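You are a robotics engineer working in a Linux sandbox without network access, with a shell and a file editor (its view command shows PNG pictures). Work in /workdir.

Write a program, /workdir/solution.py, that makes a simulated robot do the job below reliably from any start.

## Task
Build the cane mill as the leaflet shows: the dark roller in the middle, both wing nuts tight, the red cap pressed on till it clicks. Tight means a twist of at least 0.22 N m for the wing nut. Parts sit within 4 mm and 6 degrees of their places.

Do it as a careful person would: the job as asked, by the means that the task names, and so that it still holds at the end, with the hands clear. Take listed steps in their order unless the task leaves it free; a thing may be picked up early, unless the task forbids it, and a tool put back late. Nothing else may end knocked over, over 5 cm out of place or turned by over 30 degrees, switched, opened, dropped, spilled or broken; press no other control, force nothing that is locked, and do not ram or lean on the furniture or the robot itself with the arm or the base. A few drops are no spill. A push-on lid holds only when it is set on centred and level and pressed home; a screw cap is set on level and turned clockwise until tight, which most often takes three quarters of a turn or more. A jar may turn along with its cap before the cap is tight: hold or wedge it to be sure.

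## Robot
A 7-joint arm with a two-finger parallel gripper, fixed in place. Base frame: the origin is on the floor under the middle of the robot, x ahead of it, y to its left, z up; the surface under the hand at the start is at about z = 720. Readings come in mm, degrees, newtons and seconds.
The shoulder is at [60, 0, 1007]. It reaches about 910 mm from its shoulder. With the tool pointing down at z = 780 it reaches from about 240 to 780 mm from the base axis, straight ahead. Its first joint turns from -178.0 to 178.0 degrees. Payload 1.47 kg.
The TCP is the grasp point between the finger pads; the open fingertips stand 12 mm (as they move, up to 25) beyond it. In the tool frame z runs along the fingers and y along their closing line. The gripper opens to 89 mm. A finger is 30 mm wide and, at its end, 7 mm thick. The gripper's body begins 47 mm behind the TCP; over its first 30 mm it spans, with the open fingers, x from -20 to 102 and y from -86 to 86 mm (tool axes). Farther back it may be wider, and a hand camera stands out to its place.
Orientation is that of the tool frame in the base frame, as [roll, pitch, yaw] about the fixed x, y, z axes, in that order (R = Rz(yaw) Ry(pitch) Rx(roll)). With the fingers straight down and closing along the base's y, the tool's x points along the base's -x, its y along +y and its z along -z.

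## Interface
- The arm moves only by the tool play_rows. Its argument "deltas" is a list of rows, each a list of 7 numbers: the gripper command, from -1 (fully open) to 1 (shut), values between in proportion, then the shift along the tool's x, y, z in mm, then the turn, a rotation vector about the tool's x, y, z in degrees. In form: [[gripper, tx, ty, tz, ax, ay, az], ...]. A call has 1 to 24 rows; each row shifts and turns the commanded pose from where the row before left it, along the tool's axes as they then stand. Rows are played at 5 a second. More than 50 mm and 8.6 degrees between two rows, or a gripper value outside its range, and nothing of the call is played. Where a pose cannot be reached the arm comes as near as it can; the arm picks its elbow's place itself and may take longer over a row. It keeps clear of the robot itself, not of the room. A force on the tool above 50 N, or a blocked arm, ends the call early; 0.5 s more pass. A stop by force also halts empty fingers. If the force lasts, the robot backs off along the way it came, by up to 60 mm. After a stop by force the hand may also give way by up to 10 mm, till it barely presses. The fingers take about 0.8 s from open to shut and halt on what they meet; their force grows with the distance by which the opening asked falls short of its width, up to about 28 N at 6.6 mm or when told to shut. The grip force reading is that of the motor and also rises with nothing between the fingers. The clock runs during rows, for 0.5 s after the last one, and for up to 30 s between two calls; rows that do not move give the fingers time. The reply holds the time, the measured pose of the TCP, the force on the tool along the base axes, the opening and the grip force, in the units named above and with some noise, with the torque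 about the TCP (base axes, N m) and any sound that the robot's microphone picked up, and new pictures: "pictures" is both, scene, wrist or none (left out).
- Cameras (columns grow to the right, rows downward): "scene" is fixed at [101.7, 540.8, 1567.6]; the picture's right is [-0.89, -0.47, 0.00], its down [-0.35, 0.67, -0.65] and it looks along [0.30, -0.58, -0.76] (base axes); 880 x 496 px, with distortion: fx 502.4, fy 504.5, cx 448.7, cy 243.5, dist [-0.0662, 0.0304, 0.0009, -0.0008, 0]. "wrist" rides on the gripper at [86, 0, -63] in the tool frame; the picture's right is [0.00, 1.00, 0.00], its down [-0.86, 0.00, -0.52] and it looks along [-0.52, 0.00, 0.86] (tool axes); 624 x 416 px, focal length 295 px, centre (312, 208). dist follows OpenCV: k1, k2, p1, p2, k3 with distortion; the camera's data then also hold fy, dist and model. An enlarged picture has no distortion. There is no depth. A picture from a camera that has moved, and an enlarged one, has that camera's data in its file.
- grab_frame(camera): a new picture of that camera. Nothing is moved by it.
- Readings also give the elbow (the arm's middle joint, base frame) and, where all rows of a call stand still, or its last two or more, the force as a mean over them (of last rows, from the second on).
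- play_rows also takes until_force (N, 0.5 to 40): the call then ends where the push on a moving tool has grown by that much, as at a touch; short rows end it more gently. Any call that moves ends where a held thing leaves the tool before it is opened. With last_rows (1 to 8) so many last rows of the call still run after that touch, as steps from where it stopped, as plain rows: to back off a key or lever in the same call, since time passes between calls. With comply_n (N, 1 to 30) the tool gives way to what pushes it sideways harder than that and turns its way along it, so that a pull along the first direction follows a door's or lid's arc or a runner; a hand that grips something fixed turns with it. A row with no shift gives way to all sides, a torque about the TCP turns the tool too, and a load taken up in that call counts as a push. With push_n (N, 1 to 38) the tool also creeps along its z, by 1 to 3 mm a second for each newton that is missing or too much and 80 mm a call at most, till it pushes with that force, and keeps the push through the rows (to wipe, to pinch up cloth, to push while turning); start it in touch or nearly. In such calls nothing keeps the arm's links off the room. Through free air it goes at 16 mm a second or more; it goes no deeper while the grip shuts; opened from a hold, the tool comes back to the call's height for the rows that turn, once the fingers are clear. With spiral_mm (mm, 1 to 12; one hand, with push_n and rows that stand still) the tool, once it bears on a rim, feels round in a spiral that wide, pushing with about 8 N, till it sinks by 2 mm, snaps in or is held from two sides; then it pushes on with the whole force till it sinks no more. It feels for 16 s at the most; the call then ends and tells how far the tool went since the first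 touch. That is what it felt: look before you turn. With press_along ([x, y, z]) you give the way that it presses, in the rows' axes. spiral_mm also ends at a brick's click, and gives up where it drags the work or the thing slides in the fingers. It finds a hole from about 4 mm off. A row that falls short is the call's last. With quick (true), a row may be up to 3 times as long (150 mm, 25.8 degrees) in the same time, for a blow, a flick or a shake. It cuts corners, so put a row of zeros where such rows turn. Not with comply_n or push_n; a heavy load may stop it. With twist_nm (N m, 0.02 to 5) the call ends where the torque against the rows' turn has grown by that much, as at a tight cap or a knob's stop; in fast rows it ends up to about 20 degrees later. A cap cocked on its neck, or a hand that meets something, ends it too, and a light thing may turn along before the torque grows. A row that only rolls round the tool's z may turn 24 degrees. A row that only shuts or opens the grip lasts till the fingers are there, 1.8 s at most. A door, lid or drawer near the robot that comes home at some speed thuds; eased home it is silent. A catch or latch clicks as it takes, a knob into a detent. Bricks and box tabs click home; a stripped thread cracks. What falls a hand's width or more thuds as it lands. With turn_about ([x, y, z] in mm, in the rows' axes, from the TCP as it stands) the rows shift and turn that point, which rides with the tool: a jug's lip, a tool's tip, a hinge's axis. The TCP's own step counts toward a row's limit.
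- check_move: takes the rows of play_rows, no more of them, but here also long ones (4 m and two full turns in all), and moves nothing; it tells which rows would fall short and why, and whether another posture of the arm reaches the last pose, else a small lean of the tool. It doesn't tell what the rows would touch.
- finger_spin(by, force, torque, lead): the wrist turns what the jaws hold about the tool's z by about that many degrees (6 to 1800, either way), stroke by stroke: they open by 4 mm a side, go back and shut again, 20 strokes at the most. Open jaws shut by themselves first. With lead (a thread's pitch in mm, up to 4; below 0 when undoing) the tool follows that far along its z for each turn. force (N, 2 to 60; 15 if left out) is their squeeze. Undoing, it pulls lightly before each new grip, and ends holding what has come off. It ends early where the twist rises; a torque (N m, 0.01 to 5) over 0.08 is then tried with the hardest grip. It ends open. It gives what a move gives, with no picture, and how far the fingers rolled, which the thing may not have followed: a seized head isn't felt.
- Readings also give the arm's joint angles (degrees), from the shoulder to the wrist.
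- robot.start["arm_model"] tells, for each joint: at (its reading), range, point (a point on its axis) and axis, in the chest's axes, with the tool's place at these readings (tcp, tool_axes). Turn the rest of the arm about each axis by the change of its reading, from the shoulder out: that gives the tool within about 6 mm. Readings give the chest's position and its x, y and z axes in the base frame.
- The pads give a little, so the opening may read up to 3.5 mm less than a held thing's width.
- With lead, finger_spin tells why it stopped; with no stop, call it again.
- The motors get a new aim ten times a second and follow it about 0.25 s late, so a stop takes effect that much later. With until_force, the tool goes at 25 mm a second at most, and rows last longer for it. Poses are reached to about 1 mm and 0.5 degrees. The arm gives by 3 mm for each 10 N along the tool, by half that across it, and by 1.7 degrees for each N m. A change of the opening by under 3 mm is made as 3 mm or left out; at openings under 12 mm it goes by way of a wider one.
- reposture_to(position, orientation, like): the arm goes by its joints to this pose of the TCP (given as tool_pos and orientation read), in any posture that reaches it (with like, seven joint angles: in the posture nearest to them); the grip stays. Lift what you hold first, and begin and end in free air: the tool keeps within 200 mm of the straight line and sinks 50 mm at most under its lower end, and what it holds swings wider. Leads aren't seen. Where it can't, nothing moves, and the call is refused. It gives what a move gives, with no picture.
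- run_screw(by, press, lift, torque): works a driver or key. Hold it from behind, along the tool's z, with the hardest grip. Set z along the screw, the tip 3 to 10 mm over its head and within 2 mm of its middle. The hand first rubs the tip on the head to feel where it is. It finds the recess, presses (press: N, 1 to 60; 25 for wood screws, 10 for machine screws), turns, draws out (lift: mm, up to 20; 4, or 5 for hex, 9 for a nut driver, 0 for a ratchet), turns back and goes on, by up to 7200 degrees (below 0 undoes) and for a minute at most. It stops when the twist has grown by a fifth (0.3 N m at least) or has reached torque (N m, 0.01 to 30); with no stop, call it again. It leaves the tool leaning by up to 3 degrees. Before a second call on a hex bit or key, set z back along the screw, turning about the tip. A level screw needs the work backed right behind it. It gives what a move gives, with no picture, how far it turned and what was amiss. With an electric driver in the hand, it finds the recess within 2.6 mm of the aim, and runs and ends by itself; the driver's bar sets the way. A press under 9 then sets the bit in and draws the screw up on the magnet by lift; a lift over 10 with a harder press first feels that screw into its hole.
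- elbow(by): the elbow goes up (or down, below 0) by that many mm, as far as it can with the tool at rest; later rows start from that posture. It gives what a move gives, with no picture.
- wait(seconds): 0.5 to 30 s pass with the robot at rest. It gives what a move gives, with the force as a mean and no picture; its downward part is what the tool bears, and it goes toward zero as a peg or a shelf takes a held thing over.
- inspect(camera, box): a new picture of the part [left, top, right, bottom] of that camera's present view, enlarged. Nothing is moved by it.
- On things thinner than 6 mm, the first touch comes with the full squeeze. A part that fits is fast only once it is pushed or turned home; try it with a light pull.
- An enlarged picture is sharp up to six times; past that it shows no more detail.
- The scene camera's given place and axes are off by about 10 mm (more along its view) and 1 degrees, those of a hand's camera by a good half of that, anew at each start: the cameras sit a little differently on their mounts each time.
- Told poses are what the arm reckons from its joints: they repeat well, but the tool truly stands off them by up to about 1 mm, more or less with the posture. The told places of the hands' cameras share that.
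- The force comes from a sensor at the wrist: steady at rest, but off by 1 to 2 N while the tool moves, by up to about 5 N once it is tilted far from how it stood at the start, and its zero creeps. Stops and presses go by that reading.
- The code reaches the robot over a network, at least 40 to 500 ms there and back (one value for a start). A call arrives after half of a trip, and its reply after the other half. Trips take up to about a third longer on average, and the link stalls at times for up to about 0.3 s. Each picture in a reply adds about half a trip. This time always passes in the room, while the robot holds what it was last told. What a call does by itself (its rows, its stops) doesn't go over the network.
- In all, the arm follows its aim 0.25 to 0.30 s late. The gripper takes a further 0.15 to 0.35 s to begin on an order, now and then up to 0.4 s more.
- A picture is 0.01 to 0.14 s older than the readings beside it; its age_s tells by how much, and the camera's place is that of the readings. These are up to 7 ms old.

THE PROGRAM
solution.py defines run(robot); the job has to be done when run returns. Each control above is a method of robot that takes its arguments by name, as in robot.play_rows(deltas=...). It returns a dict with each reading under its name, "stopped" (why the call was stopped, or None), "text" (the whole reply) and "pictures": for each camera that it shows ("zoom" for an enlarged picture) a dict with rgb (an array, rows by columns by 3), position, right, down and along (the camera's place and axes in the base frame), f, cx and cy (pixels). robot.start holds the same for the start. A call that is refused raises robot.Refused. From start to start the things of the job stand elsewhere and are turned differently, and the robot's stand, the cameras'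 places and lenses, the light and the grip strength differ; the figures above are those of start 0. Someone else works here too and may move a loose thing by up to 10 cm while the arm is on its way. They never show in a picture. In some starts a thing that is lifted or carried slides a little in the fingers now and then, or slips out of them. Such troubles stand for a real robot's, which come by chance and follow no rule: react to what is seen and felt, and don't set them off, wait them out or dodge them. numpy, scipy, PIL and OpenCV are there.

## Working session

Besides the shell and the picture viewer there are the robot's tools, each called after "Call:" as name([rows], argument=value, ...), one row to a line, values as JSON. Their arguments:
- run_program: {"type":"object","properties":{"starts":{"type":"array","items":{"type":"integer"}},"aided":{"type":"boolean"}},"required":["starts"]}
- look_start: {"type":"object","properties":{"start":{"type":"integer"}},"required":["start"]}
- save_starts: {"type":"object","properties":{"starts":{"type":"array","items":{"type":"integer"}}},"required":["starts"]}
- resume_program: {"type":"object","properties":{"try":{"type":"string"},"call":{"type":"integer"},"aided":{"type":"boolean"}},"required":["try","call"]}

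Start 0 reads:
clock: 0.0
tool_pos: [415.4, -244.1, 1106.3]
orientation: [-179.8, 0.1, -179.9]
contact_force: [0.0, 0.0, 0.0]
wrist_torque: [0.0, 0.0, 0.0]
width: 88.8
grip_force: 0.2
joint angles: [-37.3, -8.9, 2.6, 103.7, 0.3, 85.0, 145.1]
elbow: [66.9, -1.9, 1304.9]
chest position: [0.1, -0.2, 1007.2]
chest axes: [[1.0, 0.0, 0.0], [0.0, 1.0, 0.0], [0.0, 0.0, 1.0]]
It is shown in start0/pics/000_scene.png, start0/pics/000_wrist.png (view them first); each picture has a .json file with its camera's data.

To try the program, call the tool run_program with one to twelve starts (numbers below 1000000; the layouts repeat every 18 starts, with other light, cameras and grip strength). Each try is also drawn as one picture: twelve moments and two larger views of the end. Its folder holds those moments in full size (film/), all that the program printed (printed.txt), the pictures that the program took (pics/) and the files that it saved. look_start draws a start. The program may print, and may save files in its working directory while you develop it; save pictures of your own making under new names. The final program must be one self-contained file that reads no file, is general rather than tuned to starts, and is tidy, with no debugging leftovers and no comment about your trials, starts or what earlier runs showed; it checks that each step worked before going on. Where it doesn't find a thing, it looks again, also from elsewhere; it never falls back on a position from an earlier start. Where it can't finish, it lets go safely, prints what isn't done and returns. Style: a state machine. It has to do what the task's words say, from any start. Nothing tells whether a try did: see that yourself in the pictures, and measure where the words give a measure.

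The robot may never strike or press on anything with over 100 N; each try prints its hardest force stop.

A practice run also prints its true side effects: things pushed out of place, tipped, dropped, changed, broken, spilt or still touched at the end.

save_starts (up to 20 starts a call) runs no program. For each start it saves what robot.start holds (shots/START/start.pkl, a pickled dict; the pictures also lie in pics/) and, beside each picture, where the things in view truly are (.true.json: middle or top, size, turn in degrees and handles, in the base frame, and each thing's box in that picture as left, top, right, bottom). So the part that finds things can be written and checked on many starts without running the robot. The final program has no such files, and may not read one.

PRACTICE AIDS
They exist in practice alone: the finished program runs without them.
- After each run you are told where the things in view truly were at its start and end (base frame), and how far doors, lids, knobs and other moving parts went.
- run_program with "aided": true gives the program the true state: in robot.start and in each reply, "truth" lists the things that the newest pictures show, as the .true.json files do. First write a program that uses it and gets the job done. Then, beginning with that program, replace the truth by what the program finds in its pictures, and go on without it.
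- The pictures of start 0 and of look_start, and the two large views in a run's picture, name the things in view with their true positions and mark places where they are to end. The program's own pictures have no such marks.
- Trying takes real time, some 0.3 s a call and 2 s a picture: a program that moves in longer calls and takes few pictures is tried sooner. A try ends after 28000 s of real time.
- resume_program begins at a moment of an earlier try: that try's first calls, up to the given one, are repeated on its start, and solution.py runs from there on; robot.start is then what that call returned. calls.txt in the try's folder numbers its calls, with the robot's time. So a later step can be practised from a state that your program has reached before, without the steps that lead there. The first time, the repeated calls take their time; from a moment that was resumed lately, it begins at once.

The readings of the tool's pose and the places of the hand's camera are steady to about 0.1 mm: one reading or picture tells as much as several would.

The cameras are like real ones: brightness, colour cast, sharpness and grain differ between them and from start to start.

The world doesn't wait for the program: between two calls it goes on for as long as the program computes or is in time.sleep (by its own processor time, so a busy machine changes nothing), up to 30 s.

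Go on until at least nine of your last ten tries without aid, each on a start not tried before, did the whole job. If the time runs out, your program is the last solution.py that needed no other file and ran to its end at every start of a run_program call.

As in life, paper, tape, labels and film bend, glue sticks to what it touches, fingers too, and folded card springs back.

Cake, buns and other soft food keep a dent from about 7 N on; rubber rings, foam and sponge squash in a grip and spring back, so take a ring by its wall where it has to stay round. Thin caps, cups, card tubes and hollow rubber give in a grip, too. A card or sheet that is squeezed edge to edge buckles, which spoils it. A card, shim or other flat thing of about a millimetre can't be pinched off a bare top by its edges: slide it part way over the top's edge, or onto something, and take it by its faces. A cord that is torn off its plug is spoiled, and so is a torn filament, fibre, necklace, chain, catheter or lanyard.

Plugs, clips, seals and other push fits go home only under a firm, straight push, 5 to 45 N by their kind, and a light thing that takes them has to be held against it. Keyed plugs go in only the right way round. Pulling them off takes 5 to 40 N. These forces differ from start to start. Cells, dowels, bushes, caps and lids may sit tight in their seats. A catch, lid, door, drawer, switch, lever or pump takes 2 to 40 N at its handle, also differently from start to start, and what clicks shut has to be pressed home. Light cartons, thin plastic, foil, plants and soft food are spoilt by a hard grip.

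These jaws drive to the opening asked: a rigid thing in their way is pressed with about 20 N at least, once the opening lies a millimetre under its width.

```bash
cd /workdir; ls -laR . | head -50; cat start0/pics/*.json; nproc; free -g; python3 -V; pip list 2>/dev/null | head -50
```

```text
.:
total 16
drwxr-xr-x  4 agent agent 4096 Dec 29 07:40 .
drwxr-xr-x 22 root  root  4096 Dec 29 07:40 ..
drwxr-xr-x  2 agent agent 4096 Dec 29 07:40 pics
drwxr-xr-x  3 agent agent 4096 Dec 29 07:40 start0

./pics:
total 8
drwxr-xr-x 2 agent agent 4096 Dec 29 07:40 .
drwxr-xr-x 4 agent agent 4096 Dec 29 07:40 ..

./start0:
total 12
drwxr-xr-x 3 agent agent 4096 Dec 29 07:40 .
drwxr-xr-x 4 agent agent 4096 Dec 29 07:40 ..
drwxr-xr-x 2 agent agent 4096 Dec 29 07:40 pics

./start0/pics:
total 1004
drwxr-xr-x 2 agent agent   4096 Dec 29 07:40 .
drwxr-xr-x 3 agent agent   4096 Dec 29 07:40 ..
-rw-r--r-- 1 agent agent    276 Jan  1  1970 000_scene.json
-rw-r--r-- 1 agent agent 620687 Jan  1  1970 000_scene.png
-rw-r--r-- 1 agent agent    195 Jan  1  1970 000_wrist.json
-rw-r--r-- 1 agent agent 387441 Jan  1  1970 000_wrist.png
{"position": [101.7, 540.8, 1567.6], "right": [-0.8851, -0.4655, 0.0], "down": [-0.3525, 0.6701, -0.6532], "along": [0.3041, -0.5781, -0.7572], "f": 502.4, "cx": 448.7, "cy": 243.5, "fy": 504.5, "dist": [-0.0662, 0.0304, 0.0009, -0.0008, 0], "model": "radial", "age_s": 0.021}{"position": [328.9, -243.5, 1169.9], "right": [-0.0019, 1.0, -0.0028], "down": [0.8543, 0.003, 0.5197], "along": [0.5197, -0.0015, -0.8543], "f": 295.3, "cx": 312.0, "cy": 208.0, "age_s": 0.049}2
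               total        used        free      shared  buff/cache   available
Mem:               3           0           3           0           0           3
Swap:              0           0           0
Python 3.13.15
```

View /workdir/start0/pics/000_scene.png

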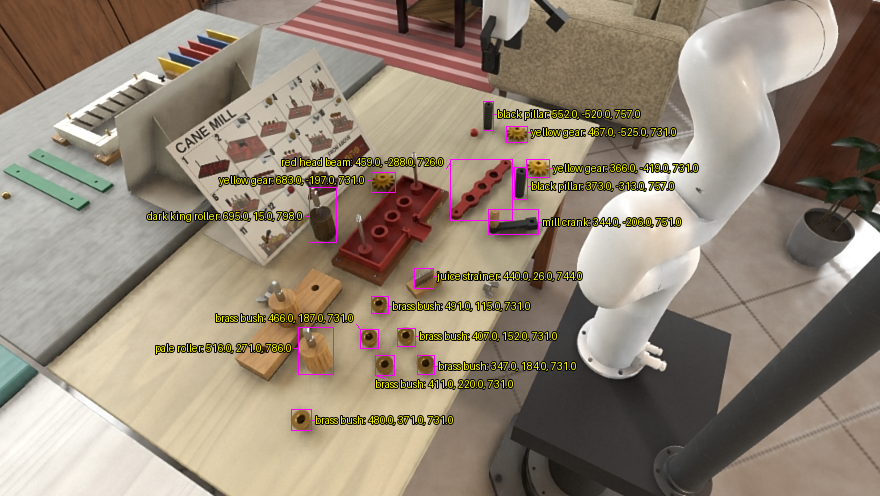

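View /workdir/start0/pics/000_wrist.png

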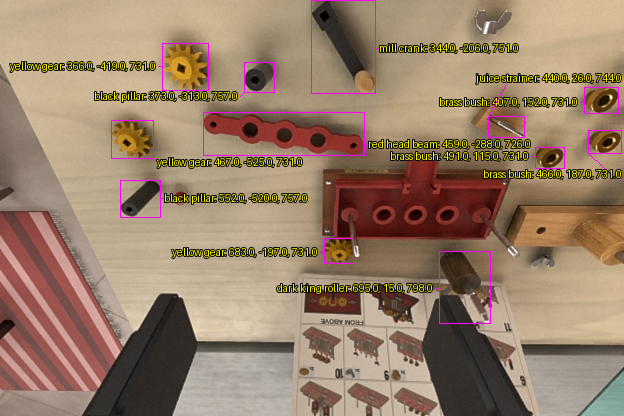

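Call:
save_starts(starts=[0,1,2,3,4,5,6,7,8,9,10,11,12,13,14,15,16,17])

```text
shots/0: start.pkl, pics/000_scene.true.json, pics/000_wrist.true.json
shots/1: start.pkl, pics/000_scene.true.json, pics/000_wrist.true.json
shots/2: start.pkl, pics/000_scene.true.json, pics/000_wrist.true.json
shots/3: start.pkl, pics/000_scene.true.json, pics/000_wrist.true.json
shots/4: start.pkl, pics/000_scene.true.json, pics/000_wrist.true.json
shots/5: start.pkl, pics/000_scene.true.json, pics/000_wrist.true.json
shots/6: start.pkl, pics/000_scene.true.json, pics/000_wrist.true.json
shots/7: start.pkl, pics/000_scene.true.json, pics/000_wrist.true.json
shots/8: start.pkl, pics/000_scene.true.json, pics/000_wrist.true.json
shots/9: start.pkl, pics/000_scene.true.json, pics/000_wrist.true.json
shots/10: start.pkl, pics/000_scene.true.json, pics/000_wrist.true.json
shots/11: start.pkl, pics/000_scene.true.json, pics/000_wrist.true.json
shots/12: start.pkl, pics/000_scene.true.json, pics/000_wrist.true.json
shots/13: start.pkl, pics/000_scene.true.json, pics/000_wrist.true.json
shots/14: start.pkl, pics/000_scene.true.json, pics/000_wrist.true.json
shots/15: start.pkl, pics/000_scene.true.json, pics/000_wrist.true.json
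shots/16: start.pkl, pics/000_scene.true.json, pics/000_wrist.true.json
shots/17: start.pkl, pics/000_scene.true.json, pics/000_wrist.true.json
```

```bash
cd /workdir; cat > solution.py <<'E'
import numpy as np
from PIL import Image
def run(robot):
    s=robot.start
    for k,v in s.items():
        if k!='pictures': print(k,v)
    for i,b in enumerate([[160,45,380,270],[165,110,290,200],[260,50,370,140],[200,160,320,265],[270,100,375,200],[320,140,460,290],[220,260,360,390],[440,90,570,240],[390,250,520,320]]):
        r=robot.inspect(camera='scene',box=b)
        print(r['text'])
        print(r['pictures']['zoom']['rgb'].shape)
E
python3 -c "import numpy,scipy,cv2,PIL;print(numpy.__version__,scipy.__version__,cv2.__version__,PIL.__version__)"; which gcc g++ cc; python3 -c "import matplotlib"; python3 -c "import sklearn"; python3 -c "import torch"
```

```text
2.3.5 1.16.1 4.12.0 12.3.0which: no gcc in (/usr/local/sbin:/usr/local/bin:/usr/sbin:/usr/bin:/sbin:/bin)
which: no g++ in (/usr/local/sbin:/usr/local/bin:/usr/sbin:/usr/bin:/sbin:/bin)
which: no cc in (/usr/local/sbin:/usr/local/bin:/usr/sbin:/usr/bin:/sbin:/bin)
Traceback (most recent call last):
  File "<string>", line 1, in <module>
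    import matplotlib
ModuleNotFoundError: No module named 'matplotlib'
Traceback (most recent call last):
  File "<string>", line 1, in <module>
    import sklearn
ModuleNotFoundError: No module named 'sklearn'
Traceback (most recent call last):
  File "<string>", line 1, in <module>
    import torch
ModuleNotFoundError: No module named 'torch'
```

Call:
run_program(starts=[0], aided=true)

```text
start 0: the program ran to its end; ended at 2 s after 9 calls; force stops 0; side effects: none; picture: runs/002_start0/film.png
truly, at the start (base frame, mm): pale roller middle [516.0, 271.0, 786.0], turned 123.0 degrees; brass bush middle [480.0, 371.0, 731.0], turned 58.0 degrees; brass bush middle [491.0, 115.0, 731.0], turned 29.0 degrees; brass bush middle [407.0, 152.0, 731.0], turned 77.0 degrees; black pillar middle [373.0, -313.0, 757.0], turned 19.0 degrees; brass bush middle [347.0, 184.0, 731.0], turned -88.0 degrees; brass bush middle [466.0, 187.0, 731.0], turned 78.0 degrees; brass bush middle [411.0, 220.0, 731.0], turned -63.0 degrees; dark king roller middle [695.0, 15.0, 798.0], turned -158.0 degrees; red head beam middle [459.0, -288.0, 726.0], turned -99.0 degrees; yellow gear middle [683.0, -197.0, 731.0], turned 127.0 degrees; yellow gear middle [366.0, -419.0, 731.0], turned -114.0 degrees; black pillar middle [552.0, -520.0, 757.0], turned -103.0 degrees; yellow gear middle [467.0, -525.0, 731.0], turned 37.0 degrees; mill crank middle [344.0, -206.0, 751.0], turned 36.0 degrees; juice strainer middle [440.0, 26.0, 744.0], turned -116.0 degrees
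truly, at the end (base frame, mm): pale roller middle [516.0, 271.0, 786.0], turned 123.0 degrees; brass bush middle [480.0, 371.0, 731.0], turned 58.0 degrees; brass bush middle [491.0, 115.0, 731.0], turned 29.0 degrees; brass bush middle [407.0, 152.0, 731.0], turned 77.0 degrees; black pillar middle [373.0, -313.0, 757.0], turned 19.0 degrees; brass bush middle [347.0, 184.0, 731.0], turned -88.0 degrees; brass bush middle [466.0, 187.0, 731.0], turned 78.0 degrees; brass bush middle [411.0, 220.0, 731.0], turned -63.0 degrees; dark king roller middle [695.0, 15.0, 798.0], turned -158.0 degrees; red head beam middle [459.0, -288.0, 726.0], turned -99.0 degrees; yellow gear middle [683.0, -197.0, 731.0], turned 127.0 degrees; yellow gear middle [366.0, -419.0, 731.0], turned -114.0 degrees; black pillar middle [552.0, -520.0, 757.0], turned -103.0 degrees; yellow gear middle [467.0, -525.0, 731.0], turned 37.0 degrees; mill crank middle [344.0, -206.0, 751.0], turned 36.0 degrees; juice strainer middle [440.0, 26.0, 744.0], turned -116.0 degrees
0, 731.0], 'size': [32.0, 32.0, 23.0], 'yaw': -63.0, 'tilt': 0, 'foot_top_z': [720.0, 743.0]}, {'name': 'dark king roller', 'centre': [695.0, 15.0, 798.0], 'size': [48.0, 48.0, 156.0], 'yaw': -158.0, 'tilt': 0, 'foot_top_z': [720.0, 876.0]}, {'name': 'red head beam', 'centre': [459.0, -288.0, 726.0], 'size': [242.0, 42.0, 12.0], 'yaw': -99.0, 'tilt': 0, 'foot_top_z': [720.0, 732.0]}, {'name': 'yellow gear', 'centre': [683.0, -197.0, 731.0], 'size': [58.0, 58.0, 22.0], 'yaw': 127.0, 'tilt': 0, 'foot_top_z': [720.0, 742.0]}, {'name': 'yellow gear', 'centre': [366.0, -419.0, 731.0], 'size': [58.0, 58.0, 22.0], 'yaw': -114.0, 'tilt': 0, 'foot_top_z': [720.0, 742.0]}, {'name': 'black pillar', 'centre': [552.0, -520.0, 757.0], 'size':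 [25.0, 25.0, 75.0], 'yaw': -103.0, 'tilt': 0, 'foot_top_z': [720.0, 795.0]}, {'name': 'yellow gear', 'centre': [467.0, -525.0, 731.0], 'size': [58.0, 58.0, 22.0], 'yaw': 37.0, 'tilt': 0, 'foot_top_z': [720.0, 742.0]}, {'name': 'mill crank', 'centre': [344.0, -206.0, 751.0], 'size': [111.0, 24.0, 62.0], 'yaw': 36.0, 'tilt': 0, 'foot_top_z': [720.0, 782.0]}, {'name': 'juice strainer', 'centre': [440.0, 26.0, 744.0], 'size': [45.0, 4.0, 38.0], 'yaw': -116.0, 'tilt': 0, 'foot_top_z': [725.0, 763.0]}]
arm_model {'at': [-37.34, -8.89, 2.61, 103.73, 0.32, 84.97, 145.1], 'range': [[-175.0, 175.0], [-116.0, 118.0], [-175.0, 175.0], [-3.0, 181.0], [-175.0, 175.0], [-95.0, 178.0], [-175.0, 175.0]], 'point': [[60.0, 0.0, 0.0], [60.0, 0.0, 0.0], [24.0, 27.5, 289.5], [66.6, -2.0, 297.6], [352.6, -200.1, 345.9], [352.6, -200.1, 345.9], [415.2, -243.7, 249.1]], 'axis': [[0.0, 0.0, 1.0], [0.6066, 0.795, 0.0], [-0.1229, 0.0938, 0.988], [0.5702, 0.8215, -0.007], [0.8183, -0.5686, -0.0844], [0.5706, 0.8213, -0.0015], [0.0019, -0.0031, -1.0]], 'slides': [False, False, False, False, False, False, False], 'tcp': [415.4, -244.2, 99.3], 'tool_axes': [[-1.0, -0.0019, -0.0019], [-0.0019, 1.0, -0.0031], [0.0019, -0.0031, -1.0]]}
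2.16 times; it has an f, cx and cy of its own
(497, 880, 3)
5.38 times; it has an f, cx and cy of its own
(497, 880, 3)
5.37 times; it has an f, cx and cy of its own
(497, 880, 3)
4.68 times; it has an f, cx and cy of its own
(497, 880, 3)
4.90 times; it has an f, cx and cy of its own
(497, 880, 3)
3.31 times; it has an f, cx and cy of its own
(497, 880, 3)
3.78 times; it has an f, cx and cy of its own
(497, 880, 3)
3.29 times; it has an f, cx and cy of its own
(497, 880, 3)
6.75 times; it has an f, cx and cy of its own
(497, 880, 3)
```

```bash
cd /workdir; ls -R runs | head -60; cat runs/002_start0/printed.txt | cut -c1-1500 | head -30; cat runs/002_start0/calls.txt; cat shots/0/pics/000_scene.true.json
```

```text
runs:
002_start0

runs/002_start0:
calls.txt
film
film.png
pics
printed.txt
solution.py

runs/002_start0/film:
00_0s.png
01_0s.png
02_0s.png
03_0s.png
04_0s.png
05_0s.png
06_2s.png
07_2s.png
08_2s.png
09_2s.png
10_2s.png
11_2s.png

runs/002_start0/pics:
000_scene.json
000_scene.png
000_wrist.json
000_wrist.png
001_zoom.json
001_zoom.png
002_zoom.json
002_zoom.png
003_zoom.json
003_zoom.png
004_zoom.json
004_zoom.png
005_zoom.json
005_zoom.png
006_zoom.json
006_zoom.png
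007_zoom.json
007_zoom.png
008_zoom.json
008_zoom.png
009_zoom.json
009_zoom.png
stopped None
text clock: 0.0
tool_pos: [415.4, -244.1, 1106.3]
orientation: [-179.8, 0.1, -179.9]
contact_force: [0.0, 0.0, 0.0]
wrist_torque: [0.0, 0.0, 0.0]
width: 88.8
grip_force: 0.2
joint angles: [-37.3, -8.9, 2.6, 103.7, 0.3, 85.0, 145.1]
elbow: [66.9, -1.9, 1304.9]
chest position: [0.1, -0.2, 1007.2]
chest axes: [[1.0, 0.0, 0.0], [0.0, 1.0, 0.0], [0.0, 0.0, 1.0]]
clock 0.0
tool_pos [415.4, -244.1, 1106.3]
orientation [-179.8, 0.1, -179.9]
contact_force [0.0, 0.0, 0.0]
wrist_torque [0.0, 0.0, 0.0]
width 88.8
grip_force 0.2
joint angles [-37.3, -8.9, 2.6, 103.7, 0.3, 85.0, 145.1]
elbow [66.9, -1.9, 1304.9]
chest position [0.1, -0.2, 1007.2]
chest axes [[1.0, 0.0, 0.0], [0.0, 1.0, 0.0], [0.0, 0.0, 1.0]]
truth [{'name': 'pale roller', 'centre': [516.0, 271.0, 786.0], 'size': [48.0, 48.0, 132.0], 'yaw': 123.0, 'tilt': 0, 'foot_top_z': [720.0, 852.0]}, {'name': 'brass bush', 'centre': [480.0, 371.0, 731.0], 'size': [32.0, 32.0, 23.0], 'yaw': 58.0, 'tilt': 0, 'foot_top_z': [720.0, 743.0]}, {'name': 'brass bush', 'centre': [491.0, 115.0, 731.0], 'size': [32.0, 32.0, 23.0], 'yaw': 29.0, 'tilt': 0, 'foot_top_z': [720.0, 743.0]}, {'name': 'brass bush', 'centre': [407.0, 152.0, 731.0], 'size': [32.0, 32.0, 23.0], 'yaw': 77.0, 'tilt': 0, 'foot_top_z': [720.0, 743.0]}, {'name': 'black pillar', 'centre': [373.0, -313.0, 757.0], 'size': [25.0, 25.0, 75.0], 'yaw': 19.0, 'tilt': 0, 'foot_top_z': [720.0, 795.0]}, {'name': 'brass bush', 'centre': [347.0, 184.0, 731.0], 'size': [32.0, 32.0, 23.0], 'yaw': -88.0, 'tilt': 0, 'foot_top_z': [720.0, 743.0]}, {'name': 'brass bush', 'centre': [466.0, 187.0, 731.0], 'size': [32.0, 32.0, 23.0], 'yaw': 78.0, 'tilt': 0, 'foot_top_z': [720.0, 743.0]}, {'name': 'brass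 bush', 'centre': [411.0, 220.0, 731.0], 'size': [32.0, 32.0, 23.0], 'yaw': -63.0, 'tilt': 0, 'foot_top_z': [720.0, 743.0]}, {'name': 'dark king roller', 'centre': [695.0, 15.0, 798.0], 'size': [48.0, 48.0, 156.0], 'yaw': -158.0, 'tilt': 0, 'foot_top_z': [720.0, 876.0]}, {'name': 'red head beam', 'centre': [459.0, -288.0, 726.0], 'size': [242.0, 42.0, 12.0], 'yaw': -99.0, 'tilt': 0, 'foot_top_z': [720.0, 732.0]}, {'name': 'yellow gear', 'centre': [683.0, -197.0, 731.0], 'size': [58.0, 58.0, 22
arm_model {'at': [-37.34, -8.89, 2.61, 103.73, 0.32, 84.97, 145.1], 'range': [[-175.0, 175.0], [-116.0, 118.0], [-175.0, 175.0], [-3.0, 181.0], [-175.0, 175.0], [-95.0, 178.0], [-175.0, 175.0]], 'point': [[60.0, 0.0, 0.0], [60.0, 0.0, 0.0], [24.0, 27.5, 289.5], [66.6, -2.0, 297.6], [352.6, -200.1, 345.9], [352.6, -200.1, 345.9], [415.2, -243.7, 249.1]], 'axis': [[0.0, 0.0, 1.0], [0.6066, 0.795, 0.0], [-0.1229, 0.0938, 0.988], [0.5702, 0.8215, -0.007], [0.8183, -0.5686, -0.0844], [0.5706, 0.8213, -0.0015], [0.0019, -0.0031, -1.0]], 'slides': [False, False, False, False, False, False, False], 'tcp': [415.4, -244.2, 99.3], 'tool_axes': [[-1.0, -0.0019, -0.0019], [-0.0019, 1.0, -0.0031], [0.0019, -0.0031, -1.0]]}
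2.16 times; it has an f, cx and cy of its own
(497, 880, 3)
5.38 times; it has an f, cx and cy of its own
(497, 880, 3)
5.37 times; it has an f, cx and cy of its own
1 0.1 s inspect
2 0.4 s inspect
3 0.7 s inspect
4 0.9 s inspect
5 1.2 s inspect
6 1.4 s inspect
7 1.7 s inspect
8 1.9 s inspect
9 2.2 s inspect
{"time_s": 0.0, "things": [{"name": "pale roller", "centre": [516.0, 271.0, 786.0], "size": [48.0, 48.0, 132.0], "yaw": 123.0, "tilt": 0, "foot_top_z": [720.0, 852.0], "box": [298, 327, 333, 374]}, {"name": "brass bush", "centre": [480.0, 371.0, 731.0], "size": [32.0, 32.0, 23.0], "yaw": 58.0, "tilt": 0, "foot_top_z": [720.0, 743.0], "box": [291, 409, 311, 430]}, {"name": "brass bush", "centre": [491.0, 115.0, 731.0], "size": [32.0, 32.0, 23.0], "yaw": 29.0, "tilt": 0, "foot_top_z": [720.0, 743.0], "box": [371, 296, 388, 313]}, {"name": "brass bush", "centre": [407.0, 152.0, 731.0], "size": [32.0, 32.0, 23.0], "yaw": 77.0, "tilt": 0, "foot_top_z": [720.0, 743.0], "box": [397, 328, 415, 346]}, {"name": "black pillar", "centre": [373.0, -313.0, 757.0], "size": [25.0, 25.0, 75.0], "yaw": 19.0, "tilt": 0, "foot_top_z": [720.0, 795.0], "box": [514, 167, 527, 199]}, {"name": "brass bush", "centre": [347.0, 184.0, 731.0], "size": [32.0, 32.0, 23.0], "yaw": -88.0, "tilt": 0, "foot_top_z": [720.0, 743.0], "box": [417, 355, 434, 374]}, {"name": "brass bush", "centre": [466.0, 187.0, 731.0], "size": [32.0, 32.0, 23.0], "yaw": 78.0, "tilt": 0, "foot_top_z": [720.0, 743.0], "box": [360, 329, 378, 348]}, {"name": "brass bush", "centre": [411.0, 220.0, 731.0], "size": [32.0, 32.0, 23.0], "yaw": -63.0, "tilt": 0, "foot_top_z": [720.0, 743.0], "box": [375, 355, 394, 375]}, {"name": "dark king roller", "centre": [695.0, 15.0, 798.0], "size": [48.0, 48.0, 156.0], "yaw": -158.0, "tilt":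 0, "foot_top_z": [720.0, 876.0], "box": [309, 187, 336, 242]}, {"name": "red head beam", "centre": [459.0, -288.0, 726.0], "size": [242.0, 42.0, 12.0], "yaw": -99.0, "tilt": 0, "foot_top_z": [720.0, 732.0], "box": [450, 159, 512, 220]}, {"name": "yellow gear", "centre": [683.0, -197.0, 731.0], "size": [58.0, 58.0, 22.0], "yaw": 127.0, "tilt": 0, "foot_top_z": [720.0, 742.0], "box": [371, 172, 395, 192]}, {"name": "yellow gear", "centre": [366.0, -419.0, 731.0], "size": [58.0, 58.0, 22.0], "yaw": -114.0, "tilt": 0, "foot_top_z": [720.0, 742.0], "box": [526, 159, 549, 177]}, {"name": "black pillar", "centre": [552.0, -520.0, 757.0], "size": [25.0, 25.0, 75.0], "yaw": -103.0, "tilt": 0, "foot_top_z": [720.0, 795.0], "box": [483, 101, 493, 130]}, {"name": "yellow gear", "centre": [467.0, -525.0, 731.0], "size": [58.0, 58.0, 22.0], "yaw": 37.0, "tilt": 0, "foot_top_z": [720.0, 742.0], "box": [506, 126, 527, 142]}, {"name": "mill crank", "centre": [344.0, -206.0, 751.0], "size": [111.0, 24.0, 62.0], "yaw": 36.0, "tilt": 0, "foot_top_z": [720.0, 782.0], "box": [488, 209, 538, 234]}, {"name": "juice strainer", "centre": [440.0, 26.0, 744.0], "size": [45.0, 4.0, 38.0], "yaw": -116.0, "tilt": 0, "foot_top_z": [725.0, 763.0], "box": [414, 268, 433, 288]}]}
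```

View /workdir/runs/002_start0/pics/001_zoom.png

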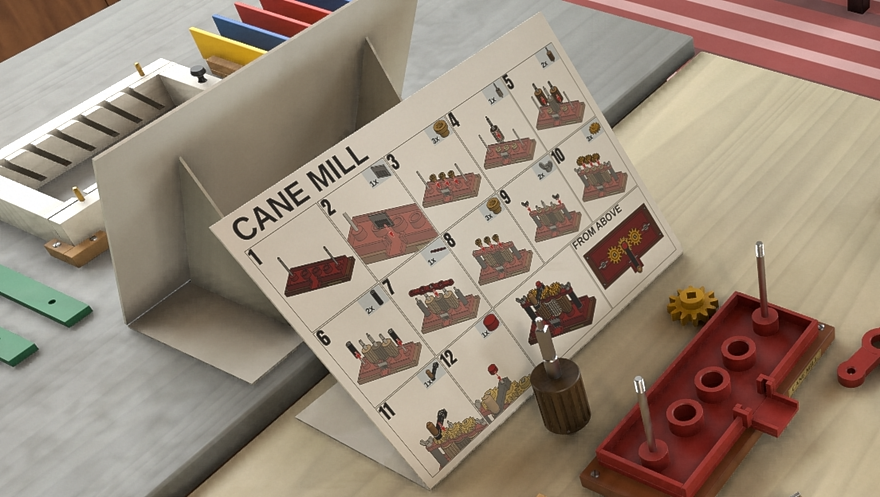

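View /workdir/runs/002_start0/pics/006_zoom.png

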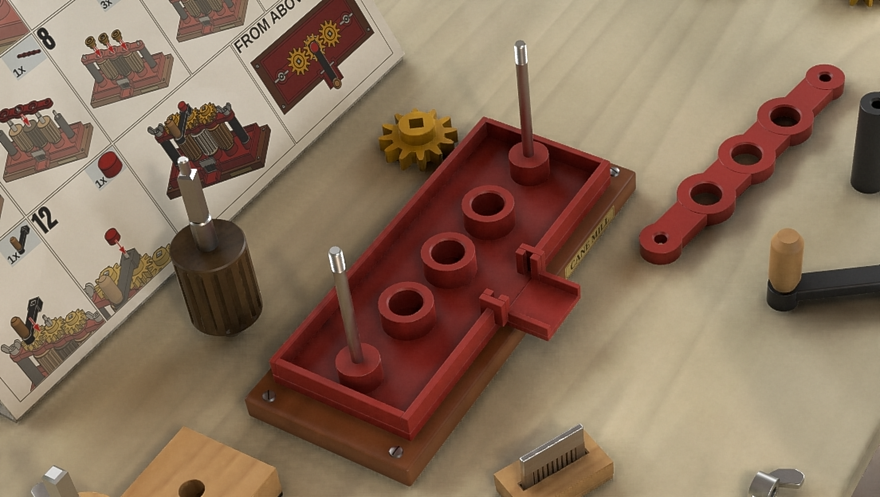

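View /workdir/runs/002_start0/pics/007_zoom.png

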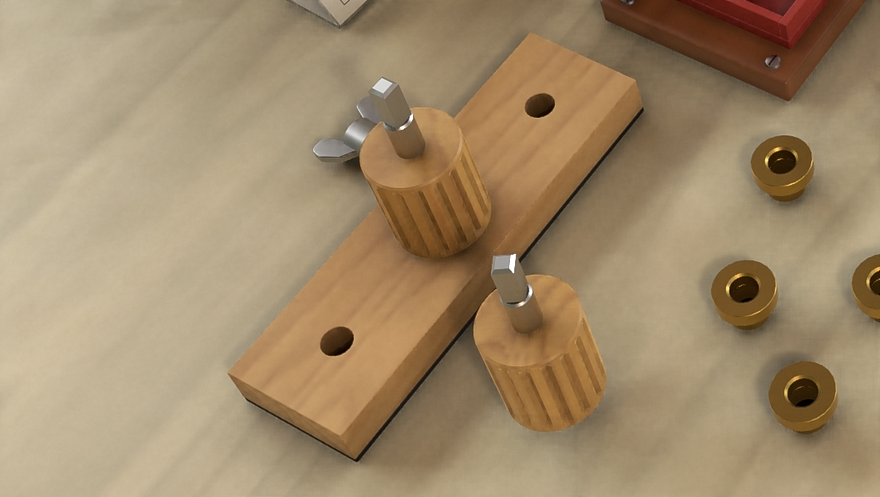

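View /workdir/runs/002_start0/pics/008_zoom.png

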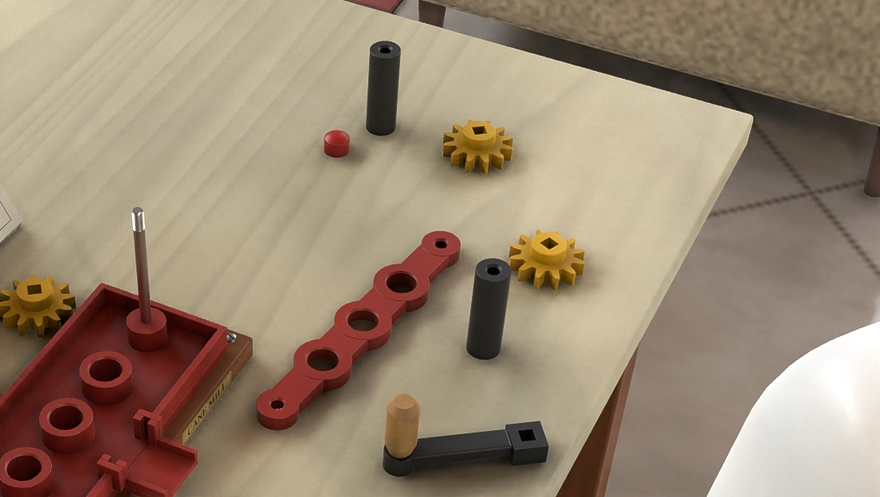

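View /workdir/runs/002_start0/pics/009_zoom.png

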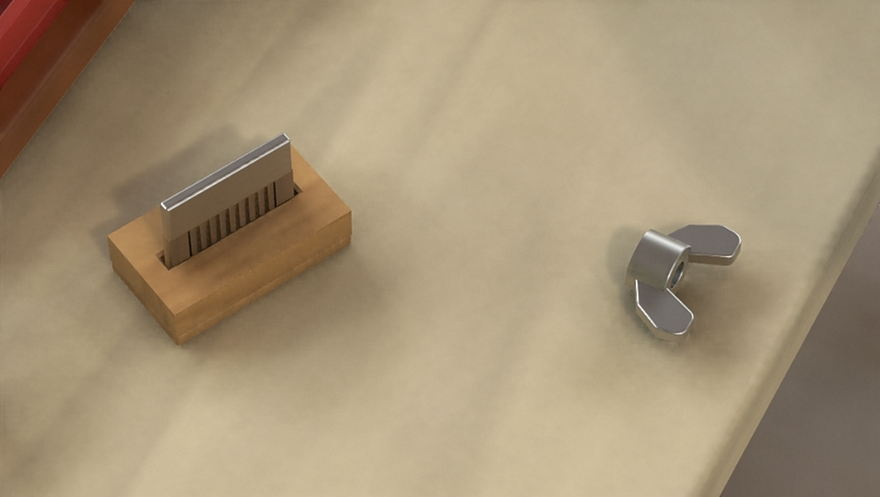

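```bash
cd /workdir; ls shots/1/pics; python3 - <<'E'
from PIL import Image
for k in range(3):
    W=Image.new('RGB',(880*2,496*3))
    for j in range(6):
        s=k*6+j
        W.paste(Image.open(f'shots/{s}/pics/000_scene.png'),((j%2)*880,(j//2)*496))
    W.save(f'/tmp/m{k}.png')
E
```

```text
000_scene.json
000_scene.png
000_scene.true.json
000_wrist.json
000_wrist.png
000_wrist.true.json
```

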